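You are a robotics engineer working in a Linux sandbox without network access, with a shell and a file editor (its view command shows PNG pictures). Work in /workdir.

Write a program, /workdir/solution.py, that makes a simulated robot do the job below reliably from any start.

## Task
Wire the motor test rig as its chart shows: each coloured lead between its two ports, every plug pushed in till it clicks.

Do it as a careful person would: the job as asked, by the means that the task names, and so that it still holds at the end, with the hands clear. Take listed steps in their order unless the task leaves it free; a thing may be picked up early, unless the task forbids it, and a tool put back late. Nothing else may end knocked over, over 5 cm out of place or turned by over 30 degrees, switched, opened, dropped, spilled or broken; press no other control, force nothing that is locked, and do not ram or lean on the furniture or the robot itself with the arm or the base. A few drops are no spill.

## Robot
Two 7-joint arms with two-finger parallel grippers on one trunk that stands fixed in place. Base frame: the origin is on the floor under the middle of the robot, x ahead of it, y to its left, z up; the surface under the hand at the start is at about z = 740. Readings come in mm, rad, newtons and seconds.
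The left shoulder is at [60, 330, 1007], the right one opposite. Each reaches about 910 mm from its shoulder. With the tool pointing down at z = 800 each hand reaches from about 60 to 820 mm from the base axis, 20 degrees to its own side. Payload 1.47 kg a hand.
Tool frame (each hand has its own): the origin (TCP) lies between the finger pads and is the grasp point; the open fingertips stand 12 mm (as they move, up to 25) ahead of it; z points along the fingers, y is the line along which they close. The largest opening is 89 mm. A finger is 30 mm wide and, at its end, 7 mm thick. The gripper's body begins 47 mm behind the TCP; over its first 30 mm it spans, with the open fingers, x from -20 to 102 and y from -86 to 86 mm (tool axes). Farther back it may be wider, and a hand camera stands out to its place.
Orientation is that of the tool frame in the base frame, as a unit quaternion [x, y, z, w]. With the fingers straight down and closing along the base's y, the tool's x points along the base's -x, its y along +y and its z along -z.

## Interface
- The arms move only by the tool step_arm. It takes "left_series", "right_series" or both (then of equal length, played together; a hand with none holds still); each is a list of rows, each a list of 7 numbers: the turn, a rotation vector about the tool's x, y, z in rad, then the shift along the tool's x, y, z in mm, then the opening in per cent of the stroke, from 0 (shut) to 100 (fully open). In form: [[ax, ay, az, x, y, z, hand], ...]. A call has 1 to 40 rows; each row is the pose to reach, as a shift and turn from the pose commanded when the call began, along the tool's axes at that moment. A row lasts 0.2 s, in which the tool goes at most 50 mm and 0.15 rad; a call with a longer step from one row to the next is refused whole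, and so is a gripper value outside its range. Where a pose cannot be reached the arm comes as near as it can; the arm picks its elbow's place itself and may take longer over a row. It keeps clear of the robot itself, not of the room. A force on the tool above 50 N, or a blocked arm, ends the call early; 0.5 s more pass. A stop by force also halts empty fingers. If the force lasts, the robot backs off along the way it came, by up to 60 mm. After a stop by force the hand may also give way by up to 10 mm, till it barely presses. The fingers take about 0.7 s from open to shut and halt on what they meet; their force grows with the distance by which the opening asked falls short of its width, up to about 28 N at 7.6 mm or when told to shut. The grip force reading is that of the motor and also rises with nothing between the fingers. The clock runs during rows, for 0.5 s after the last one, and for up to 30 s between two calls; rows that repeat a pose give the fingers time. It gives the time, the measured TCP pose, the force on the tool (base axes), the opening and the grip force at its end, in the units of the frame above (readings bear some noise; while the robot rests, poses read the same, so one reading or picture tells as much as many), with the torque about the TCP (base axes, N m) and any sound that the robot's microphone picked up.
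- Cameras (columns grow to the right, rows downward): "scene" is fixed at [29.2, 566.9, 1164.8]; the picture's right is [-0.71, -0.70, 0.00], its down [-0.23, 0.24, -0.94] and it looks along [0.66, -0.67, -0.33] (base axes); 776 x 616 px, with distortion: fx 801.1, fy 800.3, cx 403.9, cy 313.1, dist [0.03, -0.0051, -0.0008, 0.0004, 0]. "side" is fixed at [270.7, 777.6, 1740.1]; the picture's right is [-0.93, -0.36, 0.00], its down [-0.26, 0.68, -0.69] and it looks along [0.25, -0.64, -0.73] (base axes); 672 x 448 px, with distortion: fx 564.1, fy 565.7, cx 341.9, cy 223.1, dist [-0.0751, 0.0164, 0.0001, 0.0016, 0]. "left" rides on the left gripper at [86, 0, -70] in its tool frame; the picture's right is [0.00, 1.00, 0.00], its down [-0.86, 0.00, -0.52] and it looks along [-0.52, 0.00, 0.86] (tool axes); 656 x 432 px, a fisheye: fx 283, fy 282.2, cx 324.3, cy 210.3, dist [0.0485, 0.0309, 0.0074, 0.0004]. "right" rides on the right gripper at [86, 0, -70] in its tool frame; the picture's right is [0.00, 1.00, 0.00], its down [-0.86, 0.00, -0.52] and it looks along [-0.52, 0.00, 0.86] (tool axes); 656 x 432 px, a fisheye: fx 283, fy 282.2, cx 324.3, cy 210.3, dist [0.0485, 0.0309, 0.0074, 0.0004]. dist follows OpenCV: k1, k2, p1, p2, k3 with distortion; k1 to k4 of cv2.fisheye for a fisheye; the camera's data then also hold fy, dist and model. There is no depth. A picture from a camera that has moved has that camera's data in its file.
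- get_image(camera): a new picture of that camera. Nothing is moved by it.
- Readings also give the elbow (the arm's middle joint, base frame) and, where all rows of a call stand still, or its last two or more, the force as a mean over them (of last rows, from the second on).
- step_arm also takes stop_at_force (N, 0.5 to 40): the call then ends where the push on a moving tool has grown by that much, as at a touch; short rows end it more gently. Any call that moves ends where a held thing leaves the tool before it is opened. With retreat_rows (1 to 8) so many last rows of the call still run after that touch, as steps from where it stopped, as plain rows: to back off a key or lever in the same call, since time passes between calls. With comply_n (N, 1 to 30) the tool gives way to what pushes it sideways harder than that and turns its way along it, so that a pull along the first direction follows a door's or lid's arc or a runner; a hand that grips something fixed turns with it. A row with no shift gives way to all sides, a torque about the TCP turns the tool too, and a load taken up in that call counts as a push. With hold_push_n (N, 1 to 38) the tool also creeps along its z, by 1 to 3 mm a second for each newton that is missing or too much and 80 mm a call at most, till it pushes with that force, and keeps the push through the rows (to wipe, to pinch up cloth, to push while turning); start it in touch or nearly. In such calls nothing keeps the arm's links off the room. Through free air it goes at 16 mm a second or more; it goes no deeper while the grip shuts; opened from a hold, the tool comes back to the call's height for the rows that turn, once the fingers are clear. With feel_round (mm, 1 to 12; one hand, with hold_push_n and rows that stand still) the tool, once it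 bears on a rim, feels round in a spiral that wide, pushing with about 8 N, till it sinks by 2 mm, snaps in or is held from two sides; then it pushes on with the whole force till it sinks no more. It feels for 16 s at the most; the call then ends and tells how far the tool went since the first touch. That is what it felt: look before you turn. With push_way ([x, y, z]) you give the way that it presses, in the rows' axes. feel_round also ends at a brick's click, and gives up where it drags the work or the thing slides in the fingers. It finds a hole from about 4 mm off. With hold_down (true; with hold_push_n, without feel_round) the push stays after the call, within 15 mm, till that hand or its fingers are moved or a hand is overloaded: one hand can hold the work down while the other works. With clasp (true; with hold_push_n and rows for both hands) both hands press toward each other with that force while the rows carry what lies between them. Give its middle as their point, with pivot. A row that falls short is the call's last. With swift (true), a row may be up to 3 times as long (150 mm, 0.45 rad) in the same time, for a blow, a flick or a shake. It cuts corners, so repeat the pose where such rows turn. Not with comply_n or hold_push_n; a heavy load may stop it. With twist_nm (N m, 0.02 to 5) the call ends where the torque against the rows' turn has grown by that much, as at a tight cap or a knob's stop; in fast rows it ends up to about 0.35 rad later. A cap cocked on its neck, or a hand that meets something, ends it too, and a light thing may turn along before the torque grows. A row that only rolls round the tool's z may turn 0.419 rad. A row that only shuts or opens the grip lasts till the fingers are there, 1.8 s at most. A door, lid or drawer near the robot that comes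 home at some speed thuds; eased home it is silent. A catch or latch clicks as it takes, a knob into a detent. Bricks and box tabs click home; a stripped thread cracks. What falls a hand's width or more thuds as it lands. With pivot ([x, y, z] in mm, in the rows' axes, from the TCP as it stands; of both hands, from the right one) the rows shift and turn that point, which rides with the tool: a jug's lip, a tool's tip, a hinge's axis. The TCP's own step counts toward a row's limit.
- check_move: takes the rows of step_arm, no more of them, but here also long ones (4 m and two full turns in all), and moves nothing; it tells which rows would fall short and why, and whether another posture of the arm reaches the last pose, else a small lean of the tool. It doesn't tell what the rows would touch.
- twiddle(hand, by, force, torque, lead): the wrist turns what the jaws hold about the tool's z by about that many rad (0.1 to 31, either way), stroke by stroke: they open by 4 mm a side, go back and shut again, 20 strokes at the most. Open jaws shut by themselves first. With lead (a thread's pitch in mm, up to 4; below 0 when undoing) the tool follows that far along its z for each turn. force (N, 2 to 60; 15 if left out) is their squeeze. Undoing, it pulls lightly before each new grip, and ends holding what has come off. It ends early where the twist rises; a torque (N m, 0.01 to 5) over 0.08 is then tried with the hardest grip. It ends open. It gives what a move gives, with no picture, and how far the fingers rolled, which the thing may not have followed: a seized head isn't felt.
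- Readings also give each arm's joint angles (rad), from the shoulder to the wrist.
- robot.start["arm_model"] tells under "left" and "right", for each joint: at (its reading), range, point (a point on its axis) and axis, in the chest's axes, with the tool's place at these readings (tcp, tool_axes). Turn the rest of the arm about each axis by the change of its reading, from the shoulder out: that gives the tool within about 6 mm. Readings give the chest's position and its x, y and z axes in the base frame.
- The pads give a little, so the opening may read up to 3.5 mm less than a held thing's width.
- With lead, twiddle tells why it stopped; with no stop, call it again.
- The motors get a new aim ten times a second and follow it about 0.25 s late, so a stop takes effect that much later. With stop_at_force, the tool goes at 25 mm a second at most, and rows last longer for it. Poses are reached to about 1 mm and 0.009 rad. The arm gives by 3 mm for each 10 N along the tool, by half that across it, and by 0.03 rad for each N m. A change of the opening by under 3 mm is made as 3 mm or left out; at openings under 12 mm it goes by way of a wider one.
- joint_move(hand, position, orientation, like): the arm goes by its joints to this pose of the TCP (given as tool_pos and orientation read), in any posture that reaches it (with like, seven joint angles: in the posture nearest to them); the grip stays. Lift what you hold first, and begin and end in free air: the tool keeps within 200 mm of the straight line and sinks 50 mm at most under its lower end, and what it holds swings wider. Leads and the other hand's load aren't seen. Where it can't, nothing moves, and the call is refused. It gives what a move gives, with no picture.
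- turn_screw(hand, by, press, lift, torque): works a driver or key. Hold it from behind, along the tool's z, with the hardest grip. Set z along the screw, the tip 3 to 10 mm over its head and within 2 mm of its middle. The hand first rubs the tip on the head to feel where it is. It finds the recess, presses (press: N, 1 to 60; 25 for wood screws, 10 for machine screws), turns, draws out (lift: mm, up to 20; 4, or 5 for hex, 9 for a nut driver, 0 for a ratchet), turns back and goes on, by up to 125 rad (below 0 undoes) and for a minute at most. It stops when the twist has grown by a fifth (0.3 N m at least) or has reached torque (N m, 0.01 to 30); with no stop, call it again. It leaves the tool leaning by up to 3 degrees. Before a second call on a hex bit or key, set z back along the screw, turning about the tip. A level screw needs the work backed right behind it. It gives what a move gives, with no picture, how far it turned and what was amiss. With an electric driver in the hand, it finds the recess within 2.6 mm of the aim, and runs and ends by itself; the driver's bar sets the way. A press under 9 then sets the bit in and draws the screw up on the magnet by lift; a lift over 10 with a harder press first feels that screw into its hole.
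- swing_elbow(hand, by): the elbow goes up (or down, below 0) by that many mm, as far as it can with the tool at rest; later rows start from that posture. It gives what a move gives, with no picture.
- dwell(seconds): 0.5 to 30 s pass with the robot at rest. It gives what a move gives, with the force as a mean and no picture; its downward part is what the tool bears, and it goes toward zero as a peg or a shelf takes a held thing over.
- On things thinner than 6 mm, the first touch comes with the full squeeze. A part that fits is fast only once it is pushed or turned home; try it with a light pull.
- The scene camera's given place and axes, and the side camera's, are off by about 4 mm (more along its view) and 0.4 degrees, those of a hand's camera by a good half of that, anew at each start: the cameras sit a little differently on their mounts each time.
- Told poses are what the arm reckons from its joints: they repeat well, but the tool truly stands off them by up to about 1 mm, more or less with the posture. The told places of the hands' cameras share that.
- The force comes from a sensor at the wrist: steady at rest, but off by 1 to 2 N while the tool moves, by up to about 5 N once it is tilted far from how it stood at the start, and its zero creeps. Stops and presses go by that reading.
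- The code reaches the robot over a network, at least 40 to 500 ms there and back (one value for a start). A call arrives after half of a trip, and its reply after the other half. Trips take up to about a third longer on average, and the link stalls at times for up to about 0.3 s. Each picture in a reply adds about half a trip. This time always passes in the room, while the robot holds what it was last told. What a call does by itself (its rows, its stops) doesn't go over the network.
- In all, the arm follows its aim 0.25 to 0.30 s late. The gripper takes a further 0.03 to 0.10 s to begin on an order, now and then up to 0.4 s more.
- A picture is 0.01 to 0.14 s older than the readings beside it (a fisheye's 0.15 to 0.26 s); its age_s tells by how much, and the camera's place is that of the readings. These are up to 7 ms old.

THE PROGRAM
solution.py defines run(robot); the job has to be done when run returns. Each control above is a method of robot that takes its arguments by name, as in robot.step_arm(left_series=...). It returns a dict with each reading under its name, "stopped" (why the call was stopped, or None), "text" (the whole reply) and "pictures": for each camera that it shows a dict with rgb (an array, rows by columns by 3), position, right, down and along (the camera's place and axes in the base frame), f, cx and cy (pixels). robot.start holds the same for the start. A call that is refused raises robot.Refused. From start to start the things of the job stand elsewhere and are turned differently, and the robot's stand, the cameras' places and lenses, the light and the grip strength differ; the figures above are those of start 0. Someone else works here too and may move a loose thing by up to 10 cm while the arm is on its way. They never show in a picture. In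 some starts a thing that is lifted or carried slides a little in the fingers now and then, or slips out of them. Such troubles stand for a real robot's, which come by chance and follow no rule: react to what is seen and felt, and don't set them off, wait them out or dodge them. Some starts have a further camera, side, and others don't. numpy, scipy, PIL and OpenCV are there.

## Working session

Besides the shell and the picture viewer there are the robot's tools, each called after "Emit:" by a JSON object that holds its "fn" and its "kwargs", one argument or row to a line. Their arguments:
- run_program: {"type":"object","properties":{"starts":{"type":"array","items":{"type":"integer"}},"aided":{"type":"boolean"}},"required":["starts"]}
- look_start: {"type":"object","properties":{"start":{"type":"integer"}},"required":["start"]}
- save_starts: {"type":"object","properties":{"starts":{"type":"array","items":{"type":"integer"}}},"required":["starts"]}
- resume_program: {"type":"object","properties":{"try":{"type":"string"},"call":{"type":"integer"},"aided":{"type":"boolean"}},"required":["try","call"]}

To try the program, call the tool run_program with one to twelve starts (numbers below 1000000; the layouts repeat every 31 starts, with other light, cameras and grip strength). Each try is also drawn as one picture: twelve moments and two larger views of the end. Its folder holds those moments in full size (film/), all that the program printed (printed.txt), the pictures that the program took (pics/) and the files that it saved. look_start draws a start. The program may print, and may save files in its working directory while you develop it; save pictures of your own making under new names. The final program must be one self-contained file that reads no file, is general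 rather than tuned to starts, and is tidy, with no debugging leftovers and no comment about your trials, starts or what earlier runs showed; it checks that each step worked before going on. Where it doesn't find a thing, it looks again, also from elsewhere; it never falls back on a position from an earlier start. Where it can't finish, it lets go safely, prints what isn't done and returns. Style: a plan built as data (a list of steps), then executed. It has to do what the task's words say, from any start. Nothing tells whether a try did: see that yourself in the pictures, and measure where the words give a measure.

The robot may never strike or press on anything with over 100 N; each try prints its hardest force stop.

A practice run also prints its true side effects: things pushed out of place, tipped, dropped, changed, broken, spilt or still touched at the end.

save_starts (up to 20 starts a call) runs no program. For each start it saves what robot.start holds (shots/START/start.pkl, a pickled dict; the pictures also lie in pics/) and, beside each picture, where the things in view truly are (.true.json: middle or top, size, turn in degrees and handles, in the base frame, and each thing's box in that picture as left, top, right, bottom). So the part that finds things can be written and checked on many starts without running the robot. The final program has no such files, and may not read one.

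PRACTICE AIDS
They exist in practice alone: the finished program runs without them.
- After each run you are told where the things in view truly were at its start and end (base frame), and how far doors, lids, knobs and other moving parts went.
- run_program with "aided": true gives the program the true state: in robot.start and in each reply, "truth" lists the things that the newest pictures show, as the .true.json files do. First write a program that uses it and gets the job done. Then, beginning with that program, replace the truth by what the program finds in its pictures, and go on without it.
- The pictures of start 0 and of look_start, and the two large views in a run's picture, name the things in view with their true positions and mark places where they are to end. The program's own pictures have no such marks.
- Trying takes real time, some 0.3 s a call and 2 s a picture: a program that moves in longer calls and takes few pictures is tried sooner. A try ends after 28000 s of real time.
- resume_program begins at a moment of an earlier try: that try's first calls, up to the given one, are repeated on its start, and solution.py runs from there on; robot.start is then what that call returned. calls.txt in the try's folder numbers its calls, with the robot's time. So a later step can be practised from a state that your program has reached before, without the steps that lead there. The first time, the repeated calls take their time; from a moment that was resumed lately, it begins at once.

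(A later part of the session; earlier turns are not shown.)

```bash
cd /workdir; cat src/40_arm.py
```

```text
# ---------------------------------------------------------------- arms
def tool_rotation(yaw=0.0, tilt=0.0, roll=0.0):
    """Fingers down with the camera behind; tilt swings the fingers forward, roll swings them to the left."""
    return Rotation.from_euler("ZXY", [yaw, roll, 180.0 - tilt], degrees=True)


def grip_rotation(yaw, lean=LEAN):
    """The working attitude: the camera leads in the direction of yaw, and the fingers lean that way."""
    return tool_rotation(yaw + 180.0, -lean)


def between(start, end, step=40.0, turn=0.12):
    """Evenly spaced poses on the straight way to the end pose."""
    twist = (start[1].inv() * end[1]).as_rotvec()
    count = int(max(1, np.ceil(np.linalg.norm(end[0] - start[0]) / step), np.ceil(np.linalg.norm(twist) / turn)))
    return [(start[0] + (end[0] - start[0]) * k / count, start[1] * Rotation.from_rotvec(twist * k / count))
            for k in range(1, count + 1)]


def raised(pose, height):
    return np.r_[pose[0][:2], height], pose[1]


def shifted(pose, shift):
    return pose[0] + shift, pose[1]


def hand_points(pose, opening):
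    """Points on the outside of the fingers, their links, the gripper's body and the camera."""
    half, tip = opening / 2, tip_ahead(opening)
    points = np.vstack([grid((-FINGER_HALF, FINGER_HALF), [half + FINGER_THICK], (tip, tip - 18, tip - 35)),
                        grid((-12, 12), [half + 24], (tip - 38, tip - 55)),
                        grid((-24, 24), (0, 30, 52 + 0.8 * half), (-42, -75)),
                        grid((70, 88, 106), (0, 16), (-58, -90))])
    return pose[0] + pose[1].apply(np.vstack([points, points * (1, -1, 1)]))


class Chain:
    """An arm's joints, to tell beforehand what posture a move leads to and whether that is sound."""

    def __init__(self, start, side):
        model = start["arm_model"][side]
        self.outward = 1.0 if side == "left" else -1.0
        chest = np.array(start["chest position"])
        self.at, self.limits = np.array(model["at"]), np.array(model["range"])
        self.points, self.axes = np.array(model["point"]) + chest, unit(np.array(model["axis"]))
        self.tcp, self.tool = np.array(model["tcp"]) + chest, np.array(model["tool_axes"]).T
        self.wall = -np.inf

    def frames(self, angles):
        turn, shift, points, axes = np.eye(3), np.zeros(3), [], []
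        for point, axis, change in zip(self.points, self.axes, angles - self.at):
            points.append(turn @ point + shift)
            axes.append(turn @ axis)
            turn = turn @ cv2.Rodrigues(axis * change)[0]
            shift = points[-1] - turn @ point
        return turn @ self.tcp + shift, turn @ self.tool, np.array(points), np.array(axes)

    def approach(self, angles, pose, rounds, free=np.ones(7)):
        """The least change of the free joints that reaches a pose, or None."""
        target = pose[1].as_matrix()
        for _ in range(rounds):
            tcp, tool, points, axes = self.frames(angles)
            error = np.r_[pose[0] - tcp, 200.0 * cv2.Rodrigues(target @ tool.T)[0].ravel()]
            if np.linalg.norm(error) < 0.3:
                return angles
            jacobian = np.r_[np.cross(axes, tcp - points).T, 200.0 * axes.T] * free
            change = jacobian.T @ np.linalg.solve(jacobian @ jacobian.T + 4.0 * np.eye(6), error)
            angles = angles + change * min(1.0, 0.4 / abs(change).max())
        return None

    def bearing(self, pos):
        return np.degrees(np.arctan2(*(pos - self.points[0])[1::-1]))

    def posture(self, pose):
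        """The posture with the elbow straight up that reaches a pose, or None if it isn't sound."""
        bearing = self.bearing(pose[0])
        yaw = np.degrees(np.arctan2(*pose[1].apply([-1, 0, 0])[1::-1]))
        wrist = np.radians(wrap(180.0 + self.outward * (yaw - bearing)))
        seed = np.array([-self.outward * np.radians(bearing), 0.4, 0.0, 2.0, 0.0, 0.8, wrist])
        angles = self.approach(seed, pose, 25, np.array([1, 1, 0, 1, 1, 1, 1]))
        if angles is None:
            return None
        angles[6] = np.radians(wrap(np.degrees(angles[6])))
        return angles if self.sound(angles) else None

    def follow(self, angles, poses):
        """The posture after a row of poses, or None if one on the way isn't sound."""
        for pose in poses:
            angles = self.approach(angles, pose, 8)
            if angles is None or not self.sound(angles, 0.0):
                return None
        return angles

    def allows(self, first, *poses):
        """Whether the arm can take up the first pose and go on in straight lines through the others."""
        angles, path = self.posture(first), [first]
        for pose in poses:
            path += between(path[-1], pose, 60.0, 0.3)
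        return angles is not None and self.follow(angles, path[1:]) is not None

    def sound(self, angles, spare=0.04):
        within = ((angles > self.limits[:, 0] + 0.01 + spare) & (angles < self.limits[:, 1] - 0.01 - spare)).all()
        return within and angles[3] > 0.7 + 2 * spare and angles[5] > 0.15 and self.wall_gap(angles) > 12.0 + 200 * spare

    def wall_gap(self, angles):
        """How far the elbow's housing, the wrist and the hand stay from the wall on the right."""
        tcp, _, points, axes = self.frames(angles)
        return min(points[3, 1] - 75.0 * abs(axes[3, 1]) - 52.0, points[5, 1] - 115.0, tcp[1] - 110.0) - self.wall


class Trouble(Exception):
    """A step that did not work out."""


class Hand:
    """One arm with its gripper and camera."""

    def __init__(self, robot, side):
        self.robot, self.side = robot, side
        self.chain = Chain(robot.start, side)
        self.clicks = 0
        self._read(robot.start)
        self.aim = (self.pos, self.rot)
        self.opening, self.idle, self.level = self.width, self.force, self.rot
        self.rig = self.rest = None
        self.first_picture = self._own_picture(robot.start)
        self.camera = HandCamera(self.first_picture, self.rot)

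    def _read(self, reply):
        self.pos = np.array(reply[self.side + "_tool_pos"], float)
        self.rot = Rotation.from_quat(reply[self.side + "_orientation"])
        self.angles = np.array(reply[self.side + "_joint angles"], float)
        self.width = reply[self.side + "_grip_width"]
        self.force = np.array(reply[self.side + "_contact_force"], float)
        self.stopped = reply["stopped"] or ""
        self.clicks += "snap" in str(reply.get("heard"))
        odd = {k: v for k, v in reply.items() if k not in self.robot.start and "allow" not in k and "stopped" not in k and "mean" not in k}  # DEV
        print("    t%.0f %s %s y%.0f w%.1f F%s q%s gap%.0f %s %s" % (reply["t"], self.side[0], self.pos, self.rot.as_euler("ZYX", degrees=True)[0], self.width, self.force, self.angles[[2, 6]], min(self.chain.wall_gap(self.angles), 999), self.stopped[self.stopped.find(':') + 1:][:90], odd or ""))  # DEV

    def _call(self, control, **arguments):
        try:
            self._read(control(**arguments))
        except self.robot.Refused as refusal:
            raise Trouble("the %s hand's move was refused: %s" % (self.side, refusal)) from None

    def _own_picture(self, reply):
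        return dict(reply["pictures"][self.side], tool_pos=self.pos, opening=self.width)

    def picture(self):
        time.sleep(0.3)
        reply = self.robot.get_image(camera=self.side)
        self.truth = reply.get("truth")  # DEV
        self.shots = getattr(self, "shots", []) + [(self._own_picture(reply), self.width, self.truth)]  # DEV
        return self._own_picture(reply)

    def view(self):
        return View(self.camera, self.picture())

    def move(self, *poses, opening=None, step=40.0, rest=0, **options):
        """Go along straight lines through the poses; True if nothing stopped the call."""
        self.opening = self.opening if opening is None else opening
        path = [self.aim]
        for pose in poses or [self.aim]:
            path += between(path[-1], pose, step)
        path = path[1:] + path[-1:] * rest
        for first in range(0, len(path), 40):
            back = self.aim[1].inv()
            rows = [[*(back * rot).as_rotvec().tolist(), *back.apply(pos - self.aim[0]).tolist(),
                     float(min(100.0, 100.0 * self.opening / STROKE))] for pos, rot in path[first:first + 40]]
            self._call(self.robot.step_arm, **{self.side + "_series": rows}, **options)
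            self.aim = path[first:first + 40][-1]
            if self.stopped or "feel_round" in options:
                self.aim = (self.pos, self.rot)
            elif np.linalg.norm(self.aim[0] - self.pos) > 6.0 > np.linalg.norm(self.force):
                self.aim = (self.pos, self.aim[1])
            if self.stopped:
                return False
        return True

    def creep(self, *poses, **options):
        """Move slowly where a cord may catch; True if none did and nothing was lost."""
        return self.move(*poses, step=10.0, stop_at_force=SNAG, **options)

    def holds(self, width):
        return abs(self.width - width) < 1.6

    def grip(self, width):
        """Shut the fingers; True if they halt on something of this width."""
        self.move(opening=0.0, rest=1)
        return self.holds(width)

    def touch(self, reach):
        """Go slowly toward the rig till something is felt; True if it is."""
        self.idle, self.level = self.force, self.aim[1]
        return not self.move(shifted(self.aim, reach * heading(self.rig.yaw)[0]), step=1.2, stop_at_force=TOUCH)

    def press(self, force, line=None):
        """Push the held plug into the rig in small steps, up to this force or firmly past its click.

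        A side force would jam the pin. So each step allows for how the loaded arm gives way, and steers off the
        side force that is left or, if a point of it is given, back onto a straight line."""
        inward, left = heading(self.rig.yaw)
        sag = SAG * (UP - np.sin(np.radians(self.chain.bearing(self.pos) - self.rig.yaw)) * left)
        rise = 3.0
        for _ in range(24):
            load = self.force - self.idle
            if -load @ inward > (FIRM if self.clicks else force) or (self.aim[0] - self.pos) @ inward > 22.0:
                return
            steer = 0.3 * load if line is None else 0.1 * load + 0.8 * (line - self.pos)
            shift = (2.5 - steer @ inward) * inward + steer + rise * sag
            turn = 0.7 * (self.level * self.rot.inv()).as_rotvec() - PITCH * rise * left
            if not self.move((self.aim[0] + shift, Rotation.from_rotvec(turn) * self.aim[1]), rest=1):
                return
            rise = np.clip((self.idle + load - self.force) @ inward, 0.0, 5.0)

    def ease(self):
        """Take the push off, where the hand stands."""
        if (self.aim[0] - self.pos) @ heading(self.rig.yaw)[0] > 2.0:
            self.move((self.pos + heading(self.rig.yaw)[0], self.level), step=6.0, rest=1)

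    def fly(self, pose):
        """Go by the joints, through free air, to a pose with the elbow up."""
        angles = self.chain.posture(pose)
        if angles is None:
            raise Trouble("the %s hand has no sound posture at %s" % (self.side, pose[0].round()))
        self._call(self.robot.joint_move, hand=self.side, position=pose[0].tolist(),
                   orientation=pose[1].as_quat().tolist(), like=angles.tolist())
        self.aim = pose
        if self.stopped or np.linalg.norm(pose[0] - self.pos) > 6.0:
            self.aim = (self.pos, self.rot)
            raise Trouble("the %s hand was stopped on its way" % self.side)

    def facing_rig(self, pos, tilt):
        """The pose at this place whose camera looks most nearly straight ahead."""
        for turn in (0, 8, 16, 24, 32):
            pose = (pos, tool_rotation(self.chain.outward * turn, tilt))
            angles = self.chain.posture(pose)
            if angles is not None and angles[6] < 0:
                return pose
        raise Trouble("the %s hand cannot look ahead from %s" % (self.side, pos.round()))

    def above(self, place, height=LOOK_HEIGHT):
        """The pose whose camera is straight above a place."""
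        rot = grip_rotation(0.0, 15.0)
        return np.r_[(place - rot.apply(self.camera.place))[:2], height], rot
```

```bash
cd /workdir; sed -n 1,330p src/50_job.py
```

```text
# ---------------------------------------------------------------- the job
def table_pose(place, yaw, lean):
    """The pose over a place in which the fingertips just touch the table."""
    tilt = np.radians(lean)
    return np.r_[place[:2], TABLE + tip_ahead(20.0) * np.cos(tilt) + FINGER_HALF * np.sin(tilt)], grip_rotation(yaw, lean)


def plug_pose(plug):
    return table_pose(plug.point(-GRIP_BACK), plug.yaw, LEAN)


def port_pose(rig, port, colour, gap, hold=(0.0, 0.0), lean=LEAN):
    """The pose that holds the tip of a plug's pin this far from a port."""
    ahead, above = held_place(*hold)
    reach, droop = BODY_HALF + PIN_LENGTH[colour], np.radians(hold[1])
    tip = ahead + reach * np.cos(droop), 0.0, above - reach * np.sin(droop)
    rot = grip_rotation(rig.yaw, lean)
    return rig.point(-gap, PORT_ALONG[port]) - (rot * grip_rotation(0.0).inv()).apply(tip), rot


def finger_gap(rig, pose):
    """How far the leading corner of the shut fingers stays from the fronts of the boxes."""
    return -rig.local(pose[0] + pose[1].apply([FINGER_HALF, 0.0, tip_ahead(2 * BODY_RADIUS)]))[0]


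def times_near(place, places, within=12.0):
    return sum(np.linalg.norm((place - other)[:2]) < within for other in places)


@dataclass
class Tug:
    """A way to draw a plug by its cord; the cost grows with the way and with all that may hinder it."""
    cost: float
    hand: Hand
    grasp: tuple
    opening: float
    end: tuple
    landed: Plug


class Job:
    """What is known of the bench, and the steps of the work."""

    def __init__(self, robot):
        self.left, self.right = self.hands = Hand(robot, "left"), Hand(robot, "right")
        self.rig = self.chart = self.order = None
        self.chart_views, self.overviews = [], []
        self.loose = {colour: [] for colour in COLOURS}
        self.standing, self.seated, self.clicked = {}, set(), {}
        self.tugged, self.tried = {colour: [] for colour in COLOURS}, []

    # ------------------------------------------------------------ moving about
    def other(self, hand):
        return self.right if hand is self.left else self.left

    def park(self, hand):
        if hand.rest is not None and np.linalg.norm(hand.pos - hand.rest[0]) > 10.0:
            hand.fly(hand.rest)

    def bring(self, hand, pose):
        """Take the other hand out of the way and this one to a pose in free air."""
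        self.park(self.other(hand))
        hand.fly(pose)

    def nearer_first(self, place):
        return sorted(self.hands, key=lambda hand: -hand.chain.outward * place[1])

    def clear(self, pose, opening):
        """Whether the hand keeps off the rig and the plugs that stand in it."""
        depth, along, height = self.rig.local(hand_points(pose, opening)).T
        solids = SOLIDS + tuple((BOOT_END - BODY_HALF - 4, PORT_ALONG[port] - 10, PORT_ALONG[port] + 10, 9)
                                for port in self.standing)
        return not any(((depth > front) & (along > first) & (along < last) & (height < top)).any()
                       for front, first, last, top in solids)

    def rise(self, hand):
        """Raise a hand out of the cords and open it. Where a cord clings to the fingers, give way till it drops off."""
        lowest = min(hand.pos[2] + 5.0, CARRY_HEIGHT)
        for _ in range(6):
            top = raised(shifted(hand.aim, (-3.0, 0.0, 0.0)), max(hand.pos[2], LOOK_HEIGHT))
            away = shifted(top, (min(0.0, self.rig.origin[0] - 60.0 - top[0][0]), 0.0, 8.0))
            if hand.creep(top) and hand.creep(away, opening=STROKE, rest=1) and np.linalg.norm(hand.force) < SNAG:
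                return
            print("Clings", hand.force)  # DEV
            way = unit(hand.force * (1.0, 1.0, 0.0) + heading(self.rig.yaw)[0])
            lower = raised(hand.aim, max(hand.pos[2] - 20.0, lowest))
            slack = [shifted(pose, reach * way) for reach in (25.0, 12.0) for pose in (lower, hand.aim)]
            hand.creep(next((pose for pose in slack if self.clear(pose, 16.0)), hand.aim), opening=16.0, rest=2)
        raise Trouble("a cord clings to the %s hand" % hand.side)

    def let_go(self):
        """Open any hand that is down at the work or shut, and raise it."""
        for hand in self.hands:
            if hand.opening < 20.0:
                hand.move(opening=20.0, rest=1)
            if hand.pos[2] < CARRY_HEIGHT - 5.0 or hand.opening < STROKE - 2.0:
                self.rise(hand)

    # ------------------------------------------------------------ looking
    def find_rig(self):
        """Find the rig roughly, from where the hands start or else from further places."""
        views = []
        for hand in self.hands:
            hand.camera.calibrate([hand.first_picture])
            views.append(View(hand.camera, hand.first_picture))
        self.rig = find_boxes(views)
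        for y in (180.0, 60.0, 280.0):
            if self.rig is None:
                self.left.fly(self.left.facing_rig(np.array([540.0, y, 940.0]), 20.0))
                views.append(self.left.view())
                self.rig = find_boxes(views[2:])
        if self.rig is None:
            raise Trouble("the rig is nowhere to be seen")
        wall = self.right.chain.wall = self.rig.point(along=WALL_ALONG)[1]
        self.left.rest = np.array([500.0, 330.0, REST_HEIGHT]), grip_rotation(0.0)
        self.right.rest = np.array([500.0, max(wall + 195.0, -360.0), REST_HEIGHT]), grip_rotation(0.0)

    def survey(self, side):
        """Measure the ports as one hand sees them, and take its pictures of the chart and the leads."""
        hand, alongs = (self.left, (180.0, 50.0)) if side == "left" else (self.right, (284.0, 414.0))
        pictures = []

        def snap(pose):
            self.bring(hand, pose)
            pictures.append(hand.picture())

        snap(hand.facing_rig(self.rig.point(-85.0, alongs[0], 185.0), 48.0))
        for depth, along, height in ((-165, alongs[0], 150), (-122, alongs[0], 58), (-122, alongs[1], 58), (-165, alongs[1], 150)):
            snap((self.rig.point(depth, along, height), grip_rotation(0.0, 20.0)))
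        hand.camera.calibrate(pictures)
        views = [View(hand.camera, picture) for picture in pictures]
        hand.rig = find_ports(views[1:], self.rig)
        for along in (np.mean(alongs), alongs[0]):
            if hand.rig is None:
                self.bring(hand, hand.facing_rig(self.rig.point(-85.0, along, 95.0), 28.0))
                views.append(hand.view())
                hand.rig = find_ports(views[5:], self.rig)
        if hand.rig is None:
            raise Trouble("the %s hand does not see the ports" % side)
        self.chart_views.append(views[0])
        self.overviews += [views[1], views[4]]

    def study(self):
        """Read the chart, find the leads and settle their order."""
        self.rig = Rig((self.left.rig.origin + self.right.rig.origin) / 2, (self.left.rig.yaw + self.right.rig.yaw) / 2)
        self.chart = read_chart(self.chart_views, self.rig)
        for hand, along in ((self.right, 350.0), (self.left, 110.0), (self.left, 220.0)):
            if self.chart is None:
                self.bring(hand, hand.facing_rig(self.rig.point(-70.0, along, 195.0), 45.0))
                self.chart_views.append(hand.view())
                self.chart = read_chart(self.chart_views, self.rig)
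        if self.chart is None:
            raise Trouble("the chart cannot be read")
        for colour in COLOURS:
            self.note_plugs(self.overviews, colour)
        self.order = best_order(self.overviews, self.rig, self.chart, self.loose)
        print(' ', self.order)  # DEV

    def note_plugs(self, views, colour):
        """Bring what is known of a lead's loose plugs up to date."""
        found = find_plugs(views, self.rig, colour)
        for port, view in itertools.product(self.standing, views):
            ray = self.rig.point(-BODY_HALF, PORT_ALONG[port]) - view.origin
            shadow = view.origin + ray * (LYING - view.origin[2]) / ray[2]
            found = [plug for plug in found if self.standing[port] != colour or np.linalg.norm(plug.place - shadow) > 14.0]
        for plug in found:
            view = min(views, key=lambda view: np.linalg.norm(view.origin - plug.place))
            plug.room = side_room(view, plug) if plug.match > 0.42 else COVERED
        unseen = []
        for plug in self.loose[colour]:
            shown, _ = colours_at(views, plug.point(*grid(span(-12, 12, 4), span(-4, 4, 2)).T), [colour])
            if all(np.linalg.norm(plug.place - other.place) > 25.0 for other in found):
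                if colours_at(views, plug.point(span(-40, 40, 20)), [])[1].min() < 0.5:
                    unseen.append(plug)
                elif shown[colour].mean() > 0.3:
                    unseen.append(Plug(colour, plug.place, plug.yaw, room=COVERED))
        self.loose[colour] = (found + unseen)[:2 - list(self.standing.values()).count(colour)]
        print("  see", [str(p) + " r%.0f" % p.room for p in found], "unseen", len(unseen))  # DEV

    def search(self, colour):
        """Look the bench over from several places till a loose plug of this colour shows."""
        alongs = [np.mean(PORT_ALONG[list(self.chart[colour])]), 230.0, 70.0, 390.0, -60.0, 500.0]
        for depth, along in itertools.product((-90.0, -220.0, -30.0), alongs):
            place = self.rig.point(depth, along)
            for hand in self.nearer_first(place)[:1]:
                if hand.chain.allows(hand.above(place, 880.0)):
                    self.bring(hand, hand.above(place, 880.0))
                    self.note_plugs([hand.view()], colour)
            if self.loose[colour]:
                return
        raise Trouble("no loose %s plug is to be seen" % colour)

    def look_at_ports(self, hand, ports):
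        """See from above which plugs stand in these ports and which of them are home; the gap that each leaves to its box.

        A plug is home where it stands as deep as when it clicked. A port that seems empty is seen again from the side."""
        middle, gaps = np.mean(PORT_ALONG[list(ports)]), {}
        for depth, aside in ((-25.0, 0.0), (-45.0, 20.0 * hand.chain.outward)):
            self.bring(hand, hand.above(hand.rig.point(depth, middle + aside)))
            view = hand.view()
            for port in set(ports) - set(gaps):
                plug = plug_in_port(view, hand.rig, port, self.colour_of(port))
                if plug is not None:
                    gaps[port] = -BODY_HALF - hand.rig.local(plug.place)[0]
            if len(gaps) == len(ports):
                break
        for port in ports:
            self.standing.pop(port, None)
            self.seated.discard(port)
            if port in gaps:
                self.standing[port] = self.colour_of(port)
                if port in self.clicked and gaps[port] < self.clicked[port][1] + 1.3:
                    self.seated.add(port)
        return view, gaps

    def colour_of(self, port):
        return next(colour for colour in COLOURS if port in self.chart[colour])

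    # ------------------------------------------------------------ choosing
    def can_wire(self, hand, plug, port):
        """Whether a hand can take a plug as it lies to a port."""
        grasp, ready = plug_pose(plug), port_pose(hand.rig, port, plug.colour, 5.0)
        home = port_pose(hand.rig, port, plug.colour, -PIN_LENGTH[plug.colour] - 4.0)
        return self.clear(grasp, 24.0) and hand.chain.allows(
            raised(grasp, CARRY_HEIGHT), grasp, raised(grasp, CARRY_HEIGHT), raised(ready, CARRY_HEIGHT), ready, home)

    def hand_for(self, plug, port):
        middle = (plug.place + 2 * self.rig.point(along=PORT_ALONG[port])) / 3
        return next((hand for hand in self.nearer_first(middle) if self.can_wire(hand, plug, port)), None)

    def short_leads(self, port):
        """The colours of the leads that are plugged in and could not come along to a port."""
        return [colour for colour, ports in self.chart.items()
                if set(ports) <= set(self.standing) and too_short(self.rig, ports, port)]

    def pairs(self, colour):
        """The loose plugs with their ports, left to left and right to right, first the side that the lead moves to."""
        plugs = sorted(self.loose[colour], key=lambda plug: -plug.place[1])
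        ports = [port for port in self.chart[colour] if port not in self.standing]
        offsets = [self.rig.local(plug.place)[1] for plug in plugs]
        if len(plugs) < 2:
            return [(plug, min(ports, key=lambda port: abs(PORT_ALONG[port] - offsets[0]))) for plug in plugs]

        def drawback(end):
            crossing = (PORT_ALONG[ports[end]] - offsets[1 - end]) * (1, -1)[end]
            hindered = plugs[end].room < PLUG_ROOM or self.hand_for(plugs[end], ports[end]) is None
            return 0.1 * crossing + 100.0 * (crossing > -15.0) + 50.0 * hindered

        return [(plugs[end], ports[end]) for end in sorted((0, 1), key=drawback)]

    def cord_grasps(self, hand, plug, cord, gaps):
        """Places where a hand can take a plug's cord: (drawback, mm from the plug, pose, opening)."""
        line = np.vstack([plug.point(np.array([-16.0, -20.0])), cord])
        for index in range(4, len(line) - 4, 2):
            toward = line[index - 4] - line[index + 4]
            yaw = np.degrees(np.arctan2(toward[1], toward[0]))
            offsets = (line[index - 4:index + 5] - line[index]) @ heading(yaw)[1]
            spot, bend = line[index] + heading(yaw)[1] * (offsets.max() + offsets.min()) / 2, np.ptp(offsets)
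            room = finger_room(gaps, line[abs(np.arange(len(line)) - index) > 8], spot, yaw) - bend / 2
            opening = np.clip(room - FINGER_THICK + BOOT_RADIUS, 13.0, 20.0) + bend
            drawback = (1.5 * index + 60.0 * max(0.0, CORD_ROOM - room) - 5.0 * min(room, 22.0) + 20.0 * bend
                        + 250.0 * times_near(spot, self.tugged[plug.colour]))
            for turn in sorted((yaw, yaw + 180.0), key=lambda turn: abs(wrap(turn))):
                pose = table_pose(spot, turn, 0.0)
                if self.clear(pose, opening) and hand.chain.allows(raised(pose, LOOK_HEIGHT), pose):
                    yield drawback, 4.0 * (index - 2), pose, opening
                    break

    def plan_tug(self, hand, view, plug, port):
        """Where to take a plug's cord and where to draw it, so that the plug comes to lie free and in reach."""
        cord = trace_cord([view], plug, 230.0)
        off_things, off_all = surroundings(view, plug, cord)
        off_wired = off_colours(view, plug, set(self.standing.values()) - {plug.colour})
        off_short = off_colours(view, plug, self.short_leads(port))
        wanted = 20.0 + 25.0 * min(len(self.tugged[plug.colour]), 3)
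        shifts = grid(span(-260, 60, 10), span(-180, 180, 10), [0])
        options = []
        for drawback, length, grasp, opening in self.cord_grasps(hand, plug, cord, off_all):
            spot = np.r_[grasp[0][:2], LYING]
            places, axes = dragged(plug, spot, length, shifts)
            depth, along, _ = self.rig.local(places).T
            moved = np.linalg.norm(places - plug.place, axis=1)
            possible = (depth < -55.0) & (depth > -330.0) & (along > -90.0) & (along < PORT_ALONG[-1] + 110.0)
            possible &= (moved > 12.0) & (self.rig.local(spot + shifts)[:, :2] > (-465.0, -130.0)).all(1)
            for other in set(self.chart[plug.colour]) & set(self.standing):
                anchor = self.rig.point(BOOT_END - BODY_HALF, PORT_ALONG[other])
                possible &= np.linalg.norm(spot + shifts - anchor, axis=1) < CORD_LENGTH - length - 40.0
            doubt = min(0.1 * length, 10.0)
            gaps = off_things(places[:, None] + axes[:, None] * np.linspace(-26, 20 + 2 * doubt, 9)[:, None]).min(1)
            trailing = off_short(places[:, None] + axes[:, None] * span(-120, -24, 4)[:, None]).min(1)
            passing = off_wired(spot + shifts[:, None] * np.linspace(0.1, 1.0, 24)[:, None])
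            cost = (drawback + np.linalg.norm(shifts * (0.6, 1.0, 0.0), axis=1) + 3.0 * np.maximum(wanted - moved, 0.0)
                    + 14.0 * np.maximum(25.0 + doubt - gaps, 0.0) + 60.0 * (1.0 - axes @ heading(plug.yaw)[0])
                    + 500.0 * ramp(passing.min(1), 12.0, 4.0) + 200.0 * ramp(passing[:, -1], 32.0, 16.0)
                    + 250.0 * ramp(trailing, 8.0, 3.0))
            for k in [k for k in np.argsort(cost) if possible[k]][:40]:
                landed = Plug(plug.colour, places[k], np.degrees(np.arctan2(axes[k, 1], axes[k, 0])))
                landed.note = "at %d open %.0f move %s gap %.0f pass %.0f cost %.0f" % (length, opening, shifts[k, :2], gaps[k], passing[k].min(), cost[k])  # DEV
                options.append(Tug(cost[k], hand, grasp, opening, shifted(grasp, shifts[k]), landed))
        for tug in sorted(options, key=lambda tug: tug.cost)[:300]:
            short_of_it = Plug(plug.colour, tug.landed.place + (12.0, 0.0, 0.0), tug.landed.yaw)
            if self.clear(tug.end, 20.0) and self.hand_for(short_of_it, port) and hand.chain.allows(tug.grasp, tug.end):
                print("  plan", tug.landed.note, "to", tug.landed)  # DEV
                return tug
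        return None

    def find_tug(self, hand, view, plug, port):
        """The best tug for a plug, or None. If a view shows no easy one, the cord is seen again from farther back."""
        tugs, farther = [], hand.above(plug.point(-15.0) - (60.0, 0.0, 0.0))
        for again in (False, True):
            if again and hand.chain.allows(farther) and all(tug is None or tug.cost > EASY_TUG for tug in tugs):
                self.bring(hand, farther)
                view = hand.view()
            elif again:
                break
            tugs.append(self.plan_tug(hand, view, plug, port) or self.plan_tug(self.other(hand), view, plug, port))
        return min(filter(None, tugs), key=lambda tug: tug.cost, default=None)

    # ------------------------------------------------------------ handling
    def touch_down(self, hand, pose):
        """Lower the fingertips from just above the plugs onto the table; how far above it they stop."""
        hand.move(*(shifted(pose, height * UP) for height in (12, 9, 6, 4, 2.5, 1.5, 0.5, -0.5, -1.5)), stop_at_force=3.0)
        return hand.pos[2] - pose[0][2]

    def reach_down(self, hand, pose, opening):
        """Go down with narrow fingers, part the hanging cords by opening them, and go on to the table."""
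        self.bring(hand, raised(pose, LOOK_HEIGHT))
        low = shifted(pose, 15.0 * UP)
        hand.move(raised(pose, LOOK_HEIGHT - 20.0), opening=12.5, rest=3)
        if not (hand.move(shifted(low, 8.0 * UP), low, step=15.0) and hand.move(opening=opening)):
```

```bash
cd /workdir; sed -n 330,620p src/50_job.py
```

```text
        if not (hand.move(shifted(low, 8.0 * UP), low, step=15.0) and hand.move(opening=opening)):
            return np.inf
        return self.touch_down(hand, pose)

    def draw_out(self, plug, tug):
        """Draw a plug out into the open by its cord."""
        self.tugged[plug.colour].append(tug.grasp[0] if tug else plug.place)
        if tug is None:
            self.tried.clear()
            raise Trouble("there is no way to draw the %s free" % plug)
        print("  tug", tug.landed.note, "to", tug.landed)  # DEV
        hand, grasp, end = tug.hand, tug.grasp, tug.end
        if self.reach_down(hand, grasp, tug.opening) > 12.0:
            raise Trouble("something is in the way of the %s cord" % plug.colour)
        hand.move(opening=0.0, rest=1)
        if not hand.move(shifted(grasp, 14.0 * UP), step=5.0, rest=1) or hand.width < 1.0:
            raise Trouble("the fingers did not close on the %s cord" % plug.colour)
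        hand.idle = hand.force
        drawn = hand.move(shifted(end, 14.0 * UP), shifted(end, 4.0 * UP), step=5.0, stop_at_force=4.0)
        way = np.linalg.norm((hand.pos - grasp[0])[:2])
        if way > 0.6 * np.linalg.norm(end[0] - grasp[0]):
            plug.place, plug.yaw = tug.landed.place, tug.landed.yaw
        if not drawn or np.linalg.norm(hand.force - hand.idle) > 2.0:
            # Something has caught: slacken it, or it would cling to the rising fingers.
            hand.move(shifted(hand.aim, min(way, 35.0) * unit(grasp[0] - end[0])), step=8.0)
        self.let_go()

    def pick(self, hand, plug):
        """Take hold of a plug on the table by its body."""
        grasp = plug_pose(plug)
        if self.reach_down(hand, grasp, np.clip(plug.room - FINGER_THICK + BODY_RADIUS, 16.0, 24.0)) > 2.0:
            self.tried.append(plug.place)
            raise Trouble("the fingers met something beside the %s" % plug)
        if not hand.grip(2 * BODY_RADIUS):
            raise Trouble("the fingers did not close on the %s" % plug)
        hand.view()  # DEV

    def carry(self, hand, plug, port):
        """Lift the plug that the hand holds and take it before its port; True if it came along freely."""
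        lifted = shifted(plug_pose(plug), 14.0 * UP - 8.0 * heading(plug.yaw)[0])
        ready = port_pose(hand.rig, port, plug.colour, 25.0)
        return hand.creep(lifted, raised(lifted, CARRY_HEIGHT), raised(ready, CARRY_HEIGHT))

    def put_back(self, hand, plug):
        """Lay the held plug down where it was taken from."""
        grasp = plug_pose(plug)
        over = shifted(grasp, 20.0 * UP)
        height = CARRY_HEIGHT if np.linalg.norm((hand.pos - over[0])[:2]) > 20.0 else hand.pos[2]
        if hand.creep(raised(hand.aim, height), raised(over, height), over):
            self.touch_down(hand, shifted(grasp, 2.0 * UP))
            self.loose[plug.colour].append(plug)
        self.let_go()

    def line_up(self, hand, port, colour):
        """See how a plug is held; the pose that would hold it home in a port, as level as the rig leaves room for."""
        hold = find_hold(hand.view(), hand.pos, hand.rig.yaw, colour)
        print("  hold", *hold)  # DEV
        for lean in itertools.count(LEAN + hold[1], 2.0):
            home = port_pose(hand.rig, port, colour, -PIN_LENGTH[colour], hold, lean)
            if lean >= LEAN or self.clear(shifted(home, -3.0 * UP), 2 * BODY_RADIUS):
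                return home

    def enter(self, hand, port, colour, home):
        """Set the held plug's pin against its port and push; True once it sinks in."""
        inward = heading(hand.rig.yaw)[0]
        ready = shifted(home, -(PIN_LENGTH[colour] + 8.0) * inward)
        pin = hand.rig.point(-8.0, PORT_ALONG[port]) - ready[0]
        way, tip = ready[1].inv().apply([inward, pin]).tolist()
        for feel in (None, 4.0, 7.0):
            if not hand.creep(shifted(ready, 14.0 * UP * (feel is None)), ready, rest=1):
                return False
            hand.touch(18.0)
            touched = hand.pos
            if feel:
                hand.move(rest=6, hold_push_n=10.0, feel_round=feel, push_way=way, pivot=tip)
            hand.press(PROBE)
            print("  enter", feel, "touch %.1f sank %.1f" % ((touched - ready[0]) @ inward - 8, (hand.pos - touched) @ inward), "off", (hand.pos - ready[0])[1:])  # DEV
            if hand.clicks or (hand.pos - touched) @ inward > 1.2 or (hand.pos - ready[0]) @ inward > 14.5:
                return True
            hand.ease()
        hand.creep(shifted(hand.aim, -20.0 * inward))
        return False

    def press_by_boot(self, hand, port, colour, gap):
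        """Push a plug that stands between the fingers, this far from its box, farther than a grip on its body allows.

        The fingers feel for the box, take the drooping boot, lift it level and bear on the body's shoulder."""
        inward, left = heading(hand.rig.yaw)
        beside = port_pose(hand.rig, port, colour, gap - PIN_LENGTH[colour])
        hand.move(opening=18.0, rest=1)
        hand.move(shifted(beside, left * ((hand.pos - beside[0]) @ left)), step=10.0)
        hand.touch(25.0)
        boot = hand.pos - (2 * BODY_HALF + gap + 1.0) * inward - 8.0 * UP
        for back in (0.0, 5.0):
            hand.move((boot - back * inward, grip_rotation(hand.rig.yaw)), step=10.0, rest=1)
            hand.idle = hand.force
            if hand.grip(2 * BOOT_RADIUS):
                if not hand.clicks:
                    hand.move(shifted(hand.aim, UP * 17.0 / max(PIN_LENGTH[colour] - gap, 4.0)), step=1.5, rest=1)
                hand.press(HARD, line=hand.pos)
                hand.ease()
                return
            hand.move(opening=18.0, rest=1)

    def confirm(self, hand, port):
        """Let go of a plug in its port and see that it stays there; if it has clicked, note how deep it stands."""
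        colour = self.colour_of(port)
        self.let_go()
        view, gaps = self.look_at_ports(hand, [port])
        self.note_plugs([view], colour)
        if port not in gaps:
            raise Trouble("the %s plug did not stay in the %s port" % (colour, PORT_NAMES[port]))
        if hand.clicks:
            self.clicked[port] = hand, gaps[port]
            self.seated.add(port)
        if port not in self.seated:
            raise Trouble("the %s plug did not click into the %s port" % (colour, PORT_NAMES[port]))
        self.tugged[colour].clear()

    def plug_in(self, hand, plug, port):
        """Take a loose plug to its port and push it home."""
        colour = plug.colour
        self.tried.append(plug.place)
        self.pick(hand, plug)
        self.loose[colour] = [other for other in self.loose[colour] if other is not plug]
        home, hand.clicks = self.line_up(hand, port, colour) if self.carry(hand, plug, port) else None, 0
        if home is None or not self.enter(hand, port, colour, home):
            if not hand.holds(2 * BODY_RADIUS):
                raise Trouble("the %s plug left the fingers" % colour)
            self.put_back(hand, plug)
            if home is None:
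                self.tried.append(plug.place)
                raise Trouble("the %s cord caught on the way" % colour)
            raise Trouble("the %s plug did not find the %s port" % (colour, PORT_NAMES[port]))
        hand.press(HARD)
        cramped = min(finger_gap(hand.rig, home), finger_gap(hand.rig, (hand.pos, hand.rot))) < 2.5
        print("  fingers %.1f %.1f" % (finger_gap(hand.rig, home), finger_gap(hand.rig, (hand.pos, hand.rot))), cramped)  # DEV
        hand.ease()
        if cramped or not hand.clicks:
            self.press_by_boot(hand, port, colour, 2.0 if hand.clicks else 4.5)
        self.confirm(hand, port)

    def push_home(self, port):
        """Push again on a plug that stands in its port but is not home."""
        colour, place = self.standing[port], self.rig.point(along=PORT_ALONG[port])
        hand = self.clicked[port][0] if port in self.clicked else self.nearer_first(place)[0]
        gap = self.look_at_ports(hand, [port])[1].get(port)
        if gap is None or port in self.seated:
            return
        grasp = port_pose(hand.rig, port, colour, gap - PIN_LENGTH[colour])
        self.bring(hand, raised(grasp, LOOK_HEIGHT))
        hand.move(raised(grasp, CARRY_HEIGHT), opening=26.0, rest=3)
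        if not hand.move(grasp, step=5.0, stop_at_force=4.0):
            raise Trouble("the fingers met something at the %s port" % PORT_NAMES[port])
        hand.clicks = 0
        self.press_by_boot(hand, port, colour, np.clip(gap + 1.0, 1.0, 8.0))
        self.confirm(hand, port)

    def choose(self, colour):
        """Look straight down on the loose plug that is to go next: (hand, view, plug, port), or None if it is gone."""
        plug, port = self.pairs(colour)[0]
        for settled in (False, True):
            place = plug.point(-15.0)
            hands = [self.hand_for(plug, port)] + self.nearer_first(place)
            hand = next((hand for hand in hands if hand and hand.chain.allows(hand.above(place))), None)
            if hand is None:
                self.loose[colour].clear()
                raise Trouble("the %s is out of reach" % plug)
            self.bring(hand, hand.above(place))
            view = hand.view()
            self.note_plugs([view], colour)
            pairs = self.pairs(colour)
            if not pairs:
                return None
            plug, port = min(pairs, key=lambda pair: settled * np.linalg.norm(pair[0].place - place))
            print("  next", plug, "r%.0f" % plug.room, hand.side[0] + str(len(hand.shots) - 1), "port", port, "" if self.can_wire(hand, plug, port) else "unable")  # DEV
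            if np.linalg.norm(plug.point(-15.0) - place) < 35.0 and (
                    self.can_wire(hand, plug, port) or not self.hand_for(plug, port)):
                break
        return hand, view, plug, port

    def advance(self, colour, patience):
        """Do the next thing that a lead needs; False if that is a tug beyond this patience."""
        unseated = [port for port in self.chart[colour] if port in self.standing and port not in self.seated]
        if unseated:
            self.push_home(unseated[0])
            return True
        if not self.loose[colour]:
            self.search(colour)
        choice = self.choose(colour)
        if choice is None:
            return True
        (hand, view, plug, port), tugs = choice, len(self.tugged[colour])
        free = (plug.room >= PLUG_ROOM - 2.5 * min(tugs, patience - 1) and times_near(plug.place, self.tried) < 2
                and self.can_wire(hand, plug, port))
        pinned = tugs < 2 and runs_under(view, plug, self.short_leads(port))
        if pinned: print("  pinned", free)  # DEV
        tug = self.find_tug(hand, view, plug, port) if (pinned or not free) and tugs < patience else None
        if free and (tug is None or tug.cost > 1.5 * EASY_TUG):
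            self.plug_in(hand, plug, port)
        elif tugs < patience and (tug is None or tug.cost < 0.6 * EASY_TUG * patience):
            self.draw_out(plug, tug)
        else:
            return False
        return True

    def wire(self, colour, patience):
        """Plug in both ends of a lead, unless that takes more tugs, or harder ones, than this patience allows."""
        self.let_go()
        mishaps = 0
        for _ in range(24):
            try:
                if self.is_wired(colour) or mishaps > 4 or not self.advance(colour, patience):
                    break
            except Trouble as trouble:
                print("Trying again:", trouble)
                mishaps += 1
                self.let_go()
        if not self.is_wired(colour):
            raise Trouble("the %s lead is not in yet" % colour)

    def inspect(self):
        """See that every plug still stands as deep in its port as when it was pushed home."""
        self.let_go()
        for hand in self.hands:
            waiting = sorted(port for port in self.clicked if self.clicked[port][0] is hand)
            while waiting:
                ports = [port for port in waiting if PORT_ALONG[port] < PORT_ALONG[waiting[0]] + 105.0]
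                waiting = waiting[len(ports):]
                self.look_at_ports(hand, ports)

    def withdraw(self):
        self.let_go()
        for hand in self.hands:
            self.park(hand)

    def is_wired(self, colour):
        return all(port in self.seated for port in self.chart[colour])

    def open_leads(self):
        return [colour for colour in self.order if not self.is_wired(colour)]


# ---------------------------------------------------------------- the plan
PREPARATION = [("find_rig",), ("survey", "left"), ("survey", "right"), ("study",)]
# For each round, the tugs that a plug gets before its lead is put off for the others.
PATIENCE = (3, 6, 9, 13, 17, 21)


def wiring_plan(job, patience):
    return [("wire", colour, patience) for colour in job.open_leads()] + [("inspect",)]


def execute(job, plan, go_on=False):
    """Carry out a list of steps; True if all of them worked."""
    worked = True
    for name, *arguments in plan:
        print("==", name, arguments)  # DEV
        try:
            getattr(job, name)(*arguments)
        except (Trouble, ArithmeticError, LookupError, ValueError) as trouble:
            import traceback; isinstance(trouble, Trouble) or print("BUG " + traceback.format_exc())  # DEV
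            print("%s: %s" % (name, trouble))
            worked = False
            if not go_on:
                break
    return worked


def run(robot):
    np.set_printoptions(precision=1, suppress=True, linewidth=170)  # DEV
    job = Job(robot)
    import atexit, pickle  # DEV
    try:  # DEV
        return work(job)  # DEV
    finally:  # DEV
        pickle.dump({h.side: (h.camera.axes, h.camera.told, h.camera.place, h.shots) for h in job.hands}, open("shots.pkl", "wb"))  # DEV
def work(job):  # DEV
    if not execute(job, PREPARATION):
        execute(job, [("withdraw",)])
        print("Not done: no lead is plugged in.")
        return
    for patience in PATIENCE:
        if job.open_leads():
            execute(job, wiring_plan(job, patience), go_on=True)
    execute(job, [("withdraw",)])
    for colour in job.open_leads():
        print("Not done: the %s lead, from %s to %s." % (colour, *(PORT_NAMES[port] for port in job.chart[colour])))
    if not job.open_leads():
        print("All five leads are plugged in as the chart shows.")
```

```bash
cd /workdir; ls runs | tail -30; grep -n "" runs/031_start35/calls.txt | awk -F: 'NR>=1' | grep -E " 66[0-9]\.| 67[0-9]\.| 65[5-9]\." | cut -c1-220 | head -30; cat dev/build.py
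```

```text
027_start21
027_start24
028_start21
028_start28
029_start107
029_start141
029_start182
029_start215
029_start247
029_start260
029_start304
029_start326
029_start363
029_start383
029_start404
029_start62
030_start247
030_start34
031_start247
031_start278
031_start35
031_start36
031_start37
031_start38
031_start39
031_start41
031_start44
031_start46
031_start49
031_start51
451:451 656.4 s step_arm
452:452 657.8 s step_arm
453:453 658.9 s step_arm
454:454 661.5 s step_arm
455:455 662.9 s step_arm
456:456 664.3 s step_arm
457:457 666.8 s step_arm
458:458 668.0 s step_arm
459:459 669.6 s step_arm
460:460 671.3 s step_arm
461:461 672.6 s joint_move
462:462 673.7 s joint_move
463:463 674.1 s get_image
464:464 675.5 s joint_move
465:465 675.9 s get_image
466:466 678.0 s joint_move
467:467 679.5 s step_arm
import glob,sys
txt=''.join(open(f).read() for f in sorted(glob.glob('/workdir/src/*.py')))
open('/workdir/dev/lib.py','w').write(txt)
if len(sys.argv)>1:
    if sys.argv[1]=='final':
        txt=''.join(l for l in txt.splitlines(True) if not l.rstrip().endswith('# DEV'))
    elif sys.argv[1]!='dev': txt+=open(sys.argv[1]).read()
    open('/workdir/solution.py','w').write(txt)
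```

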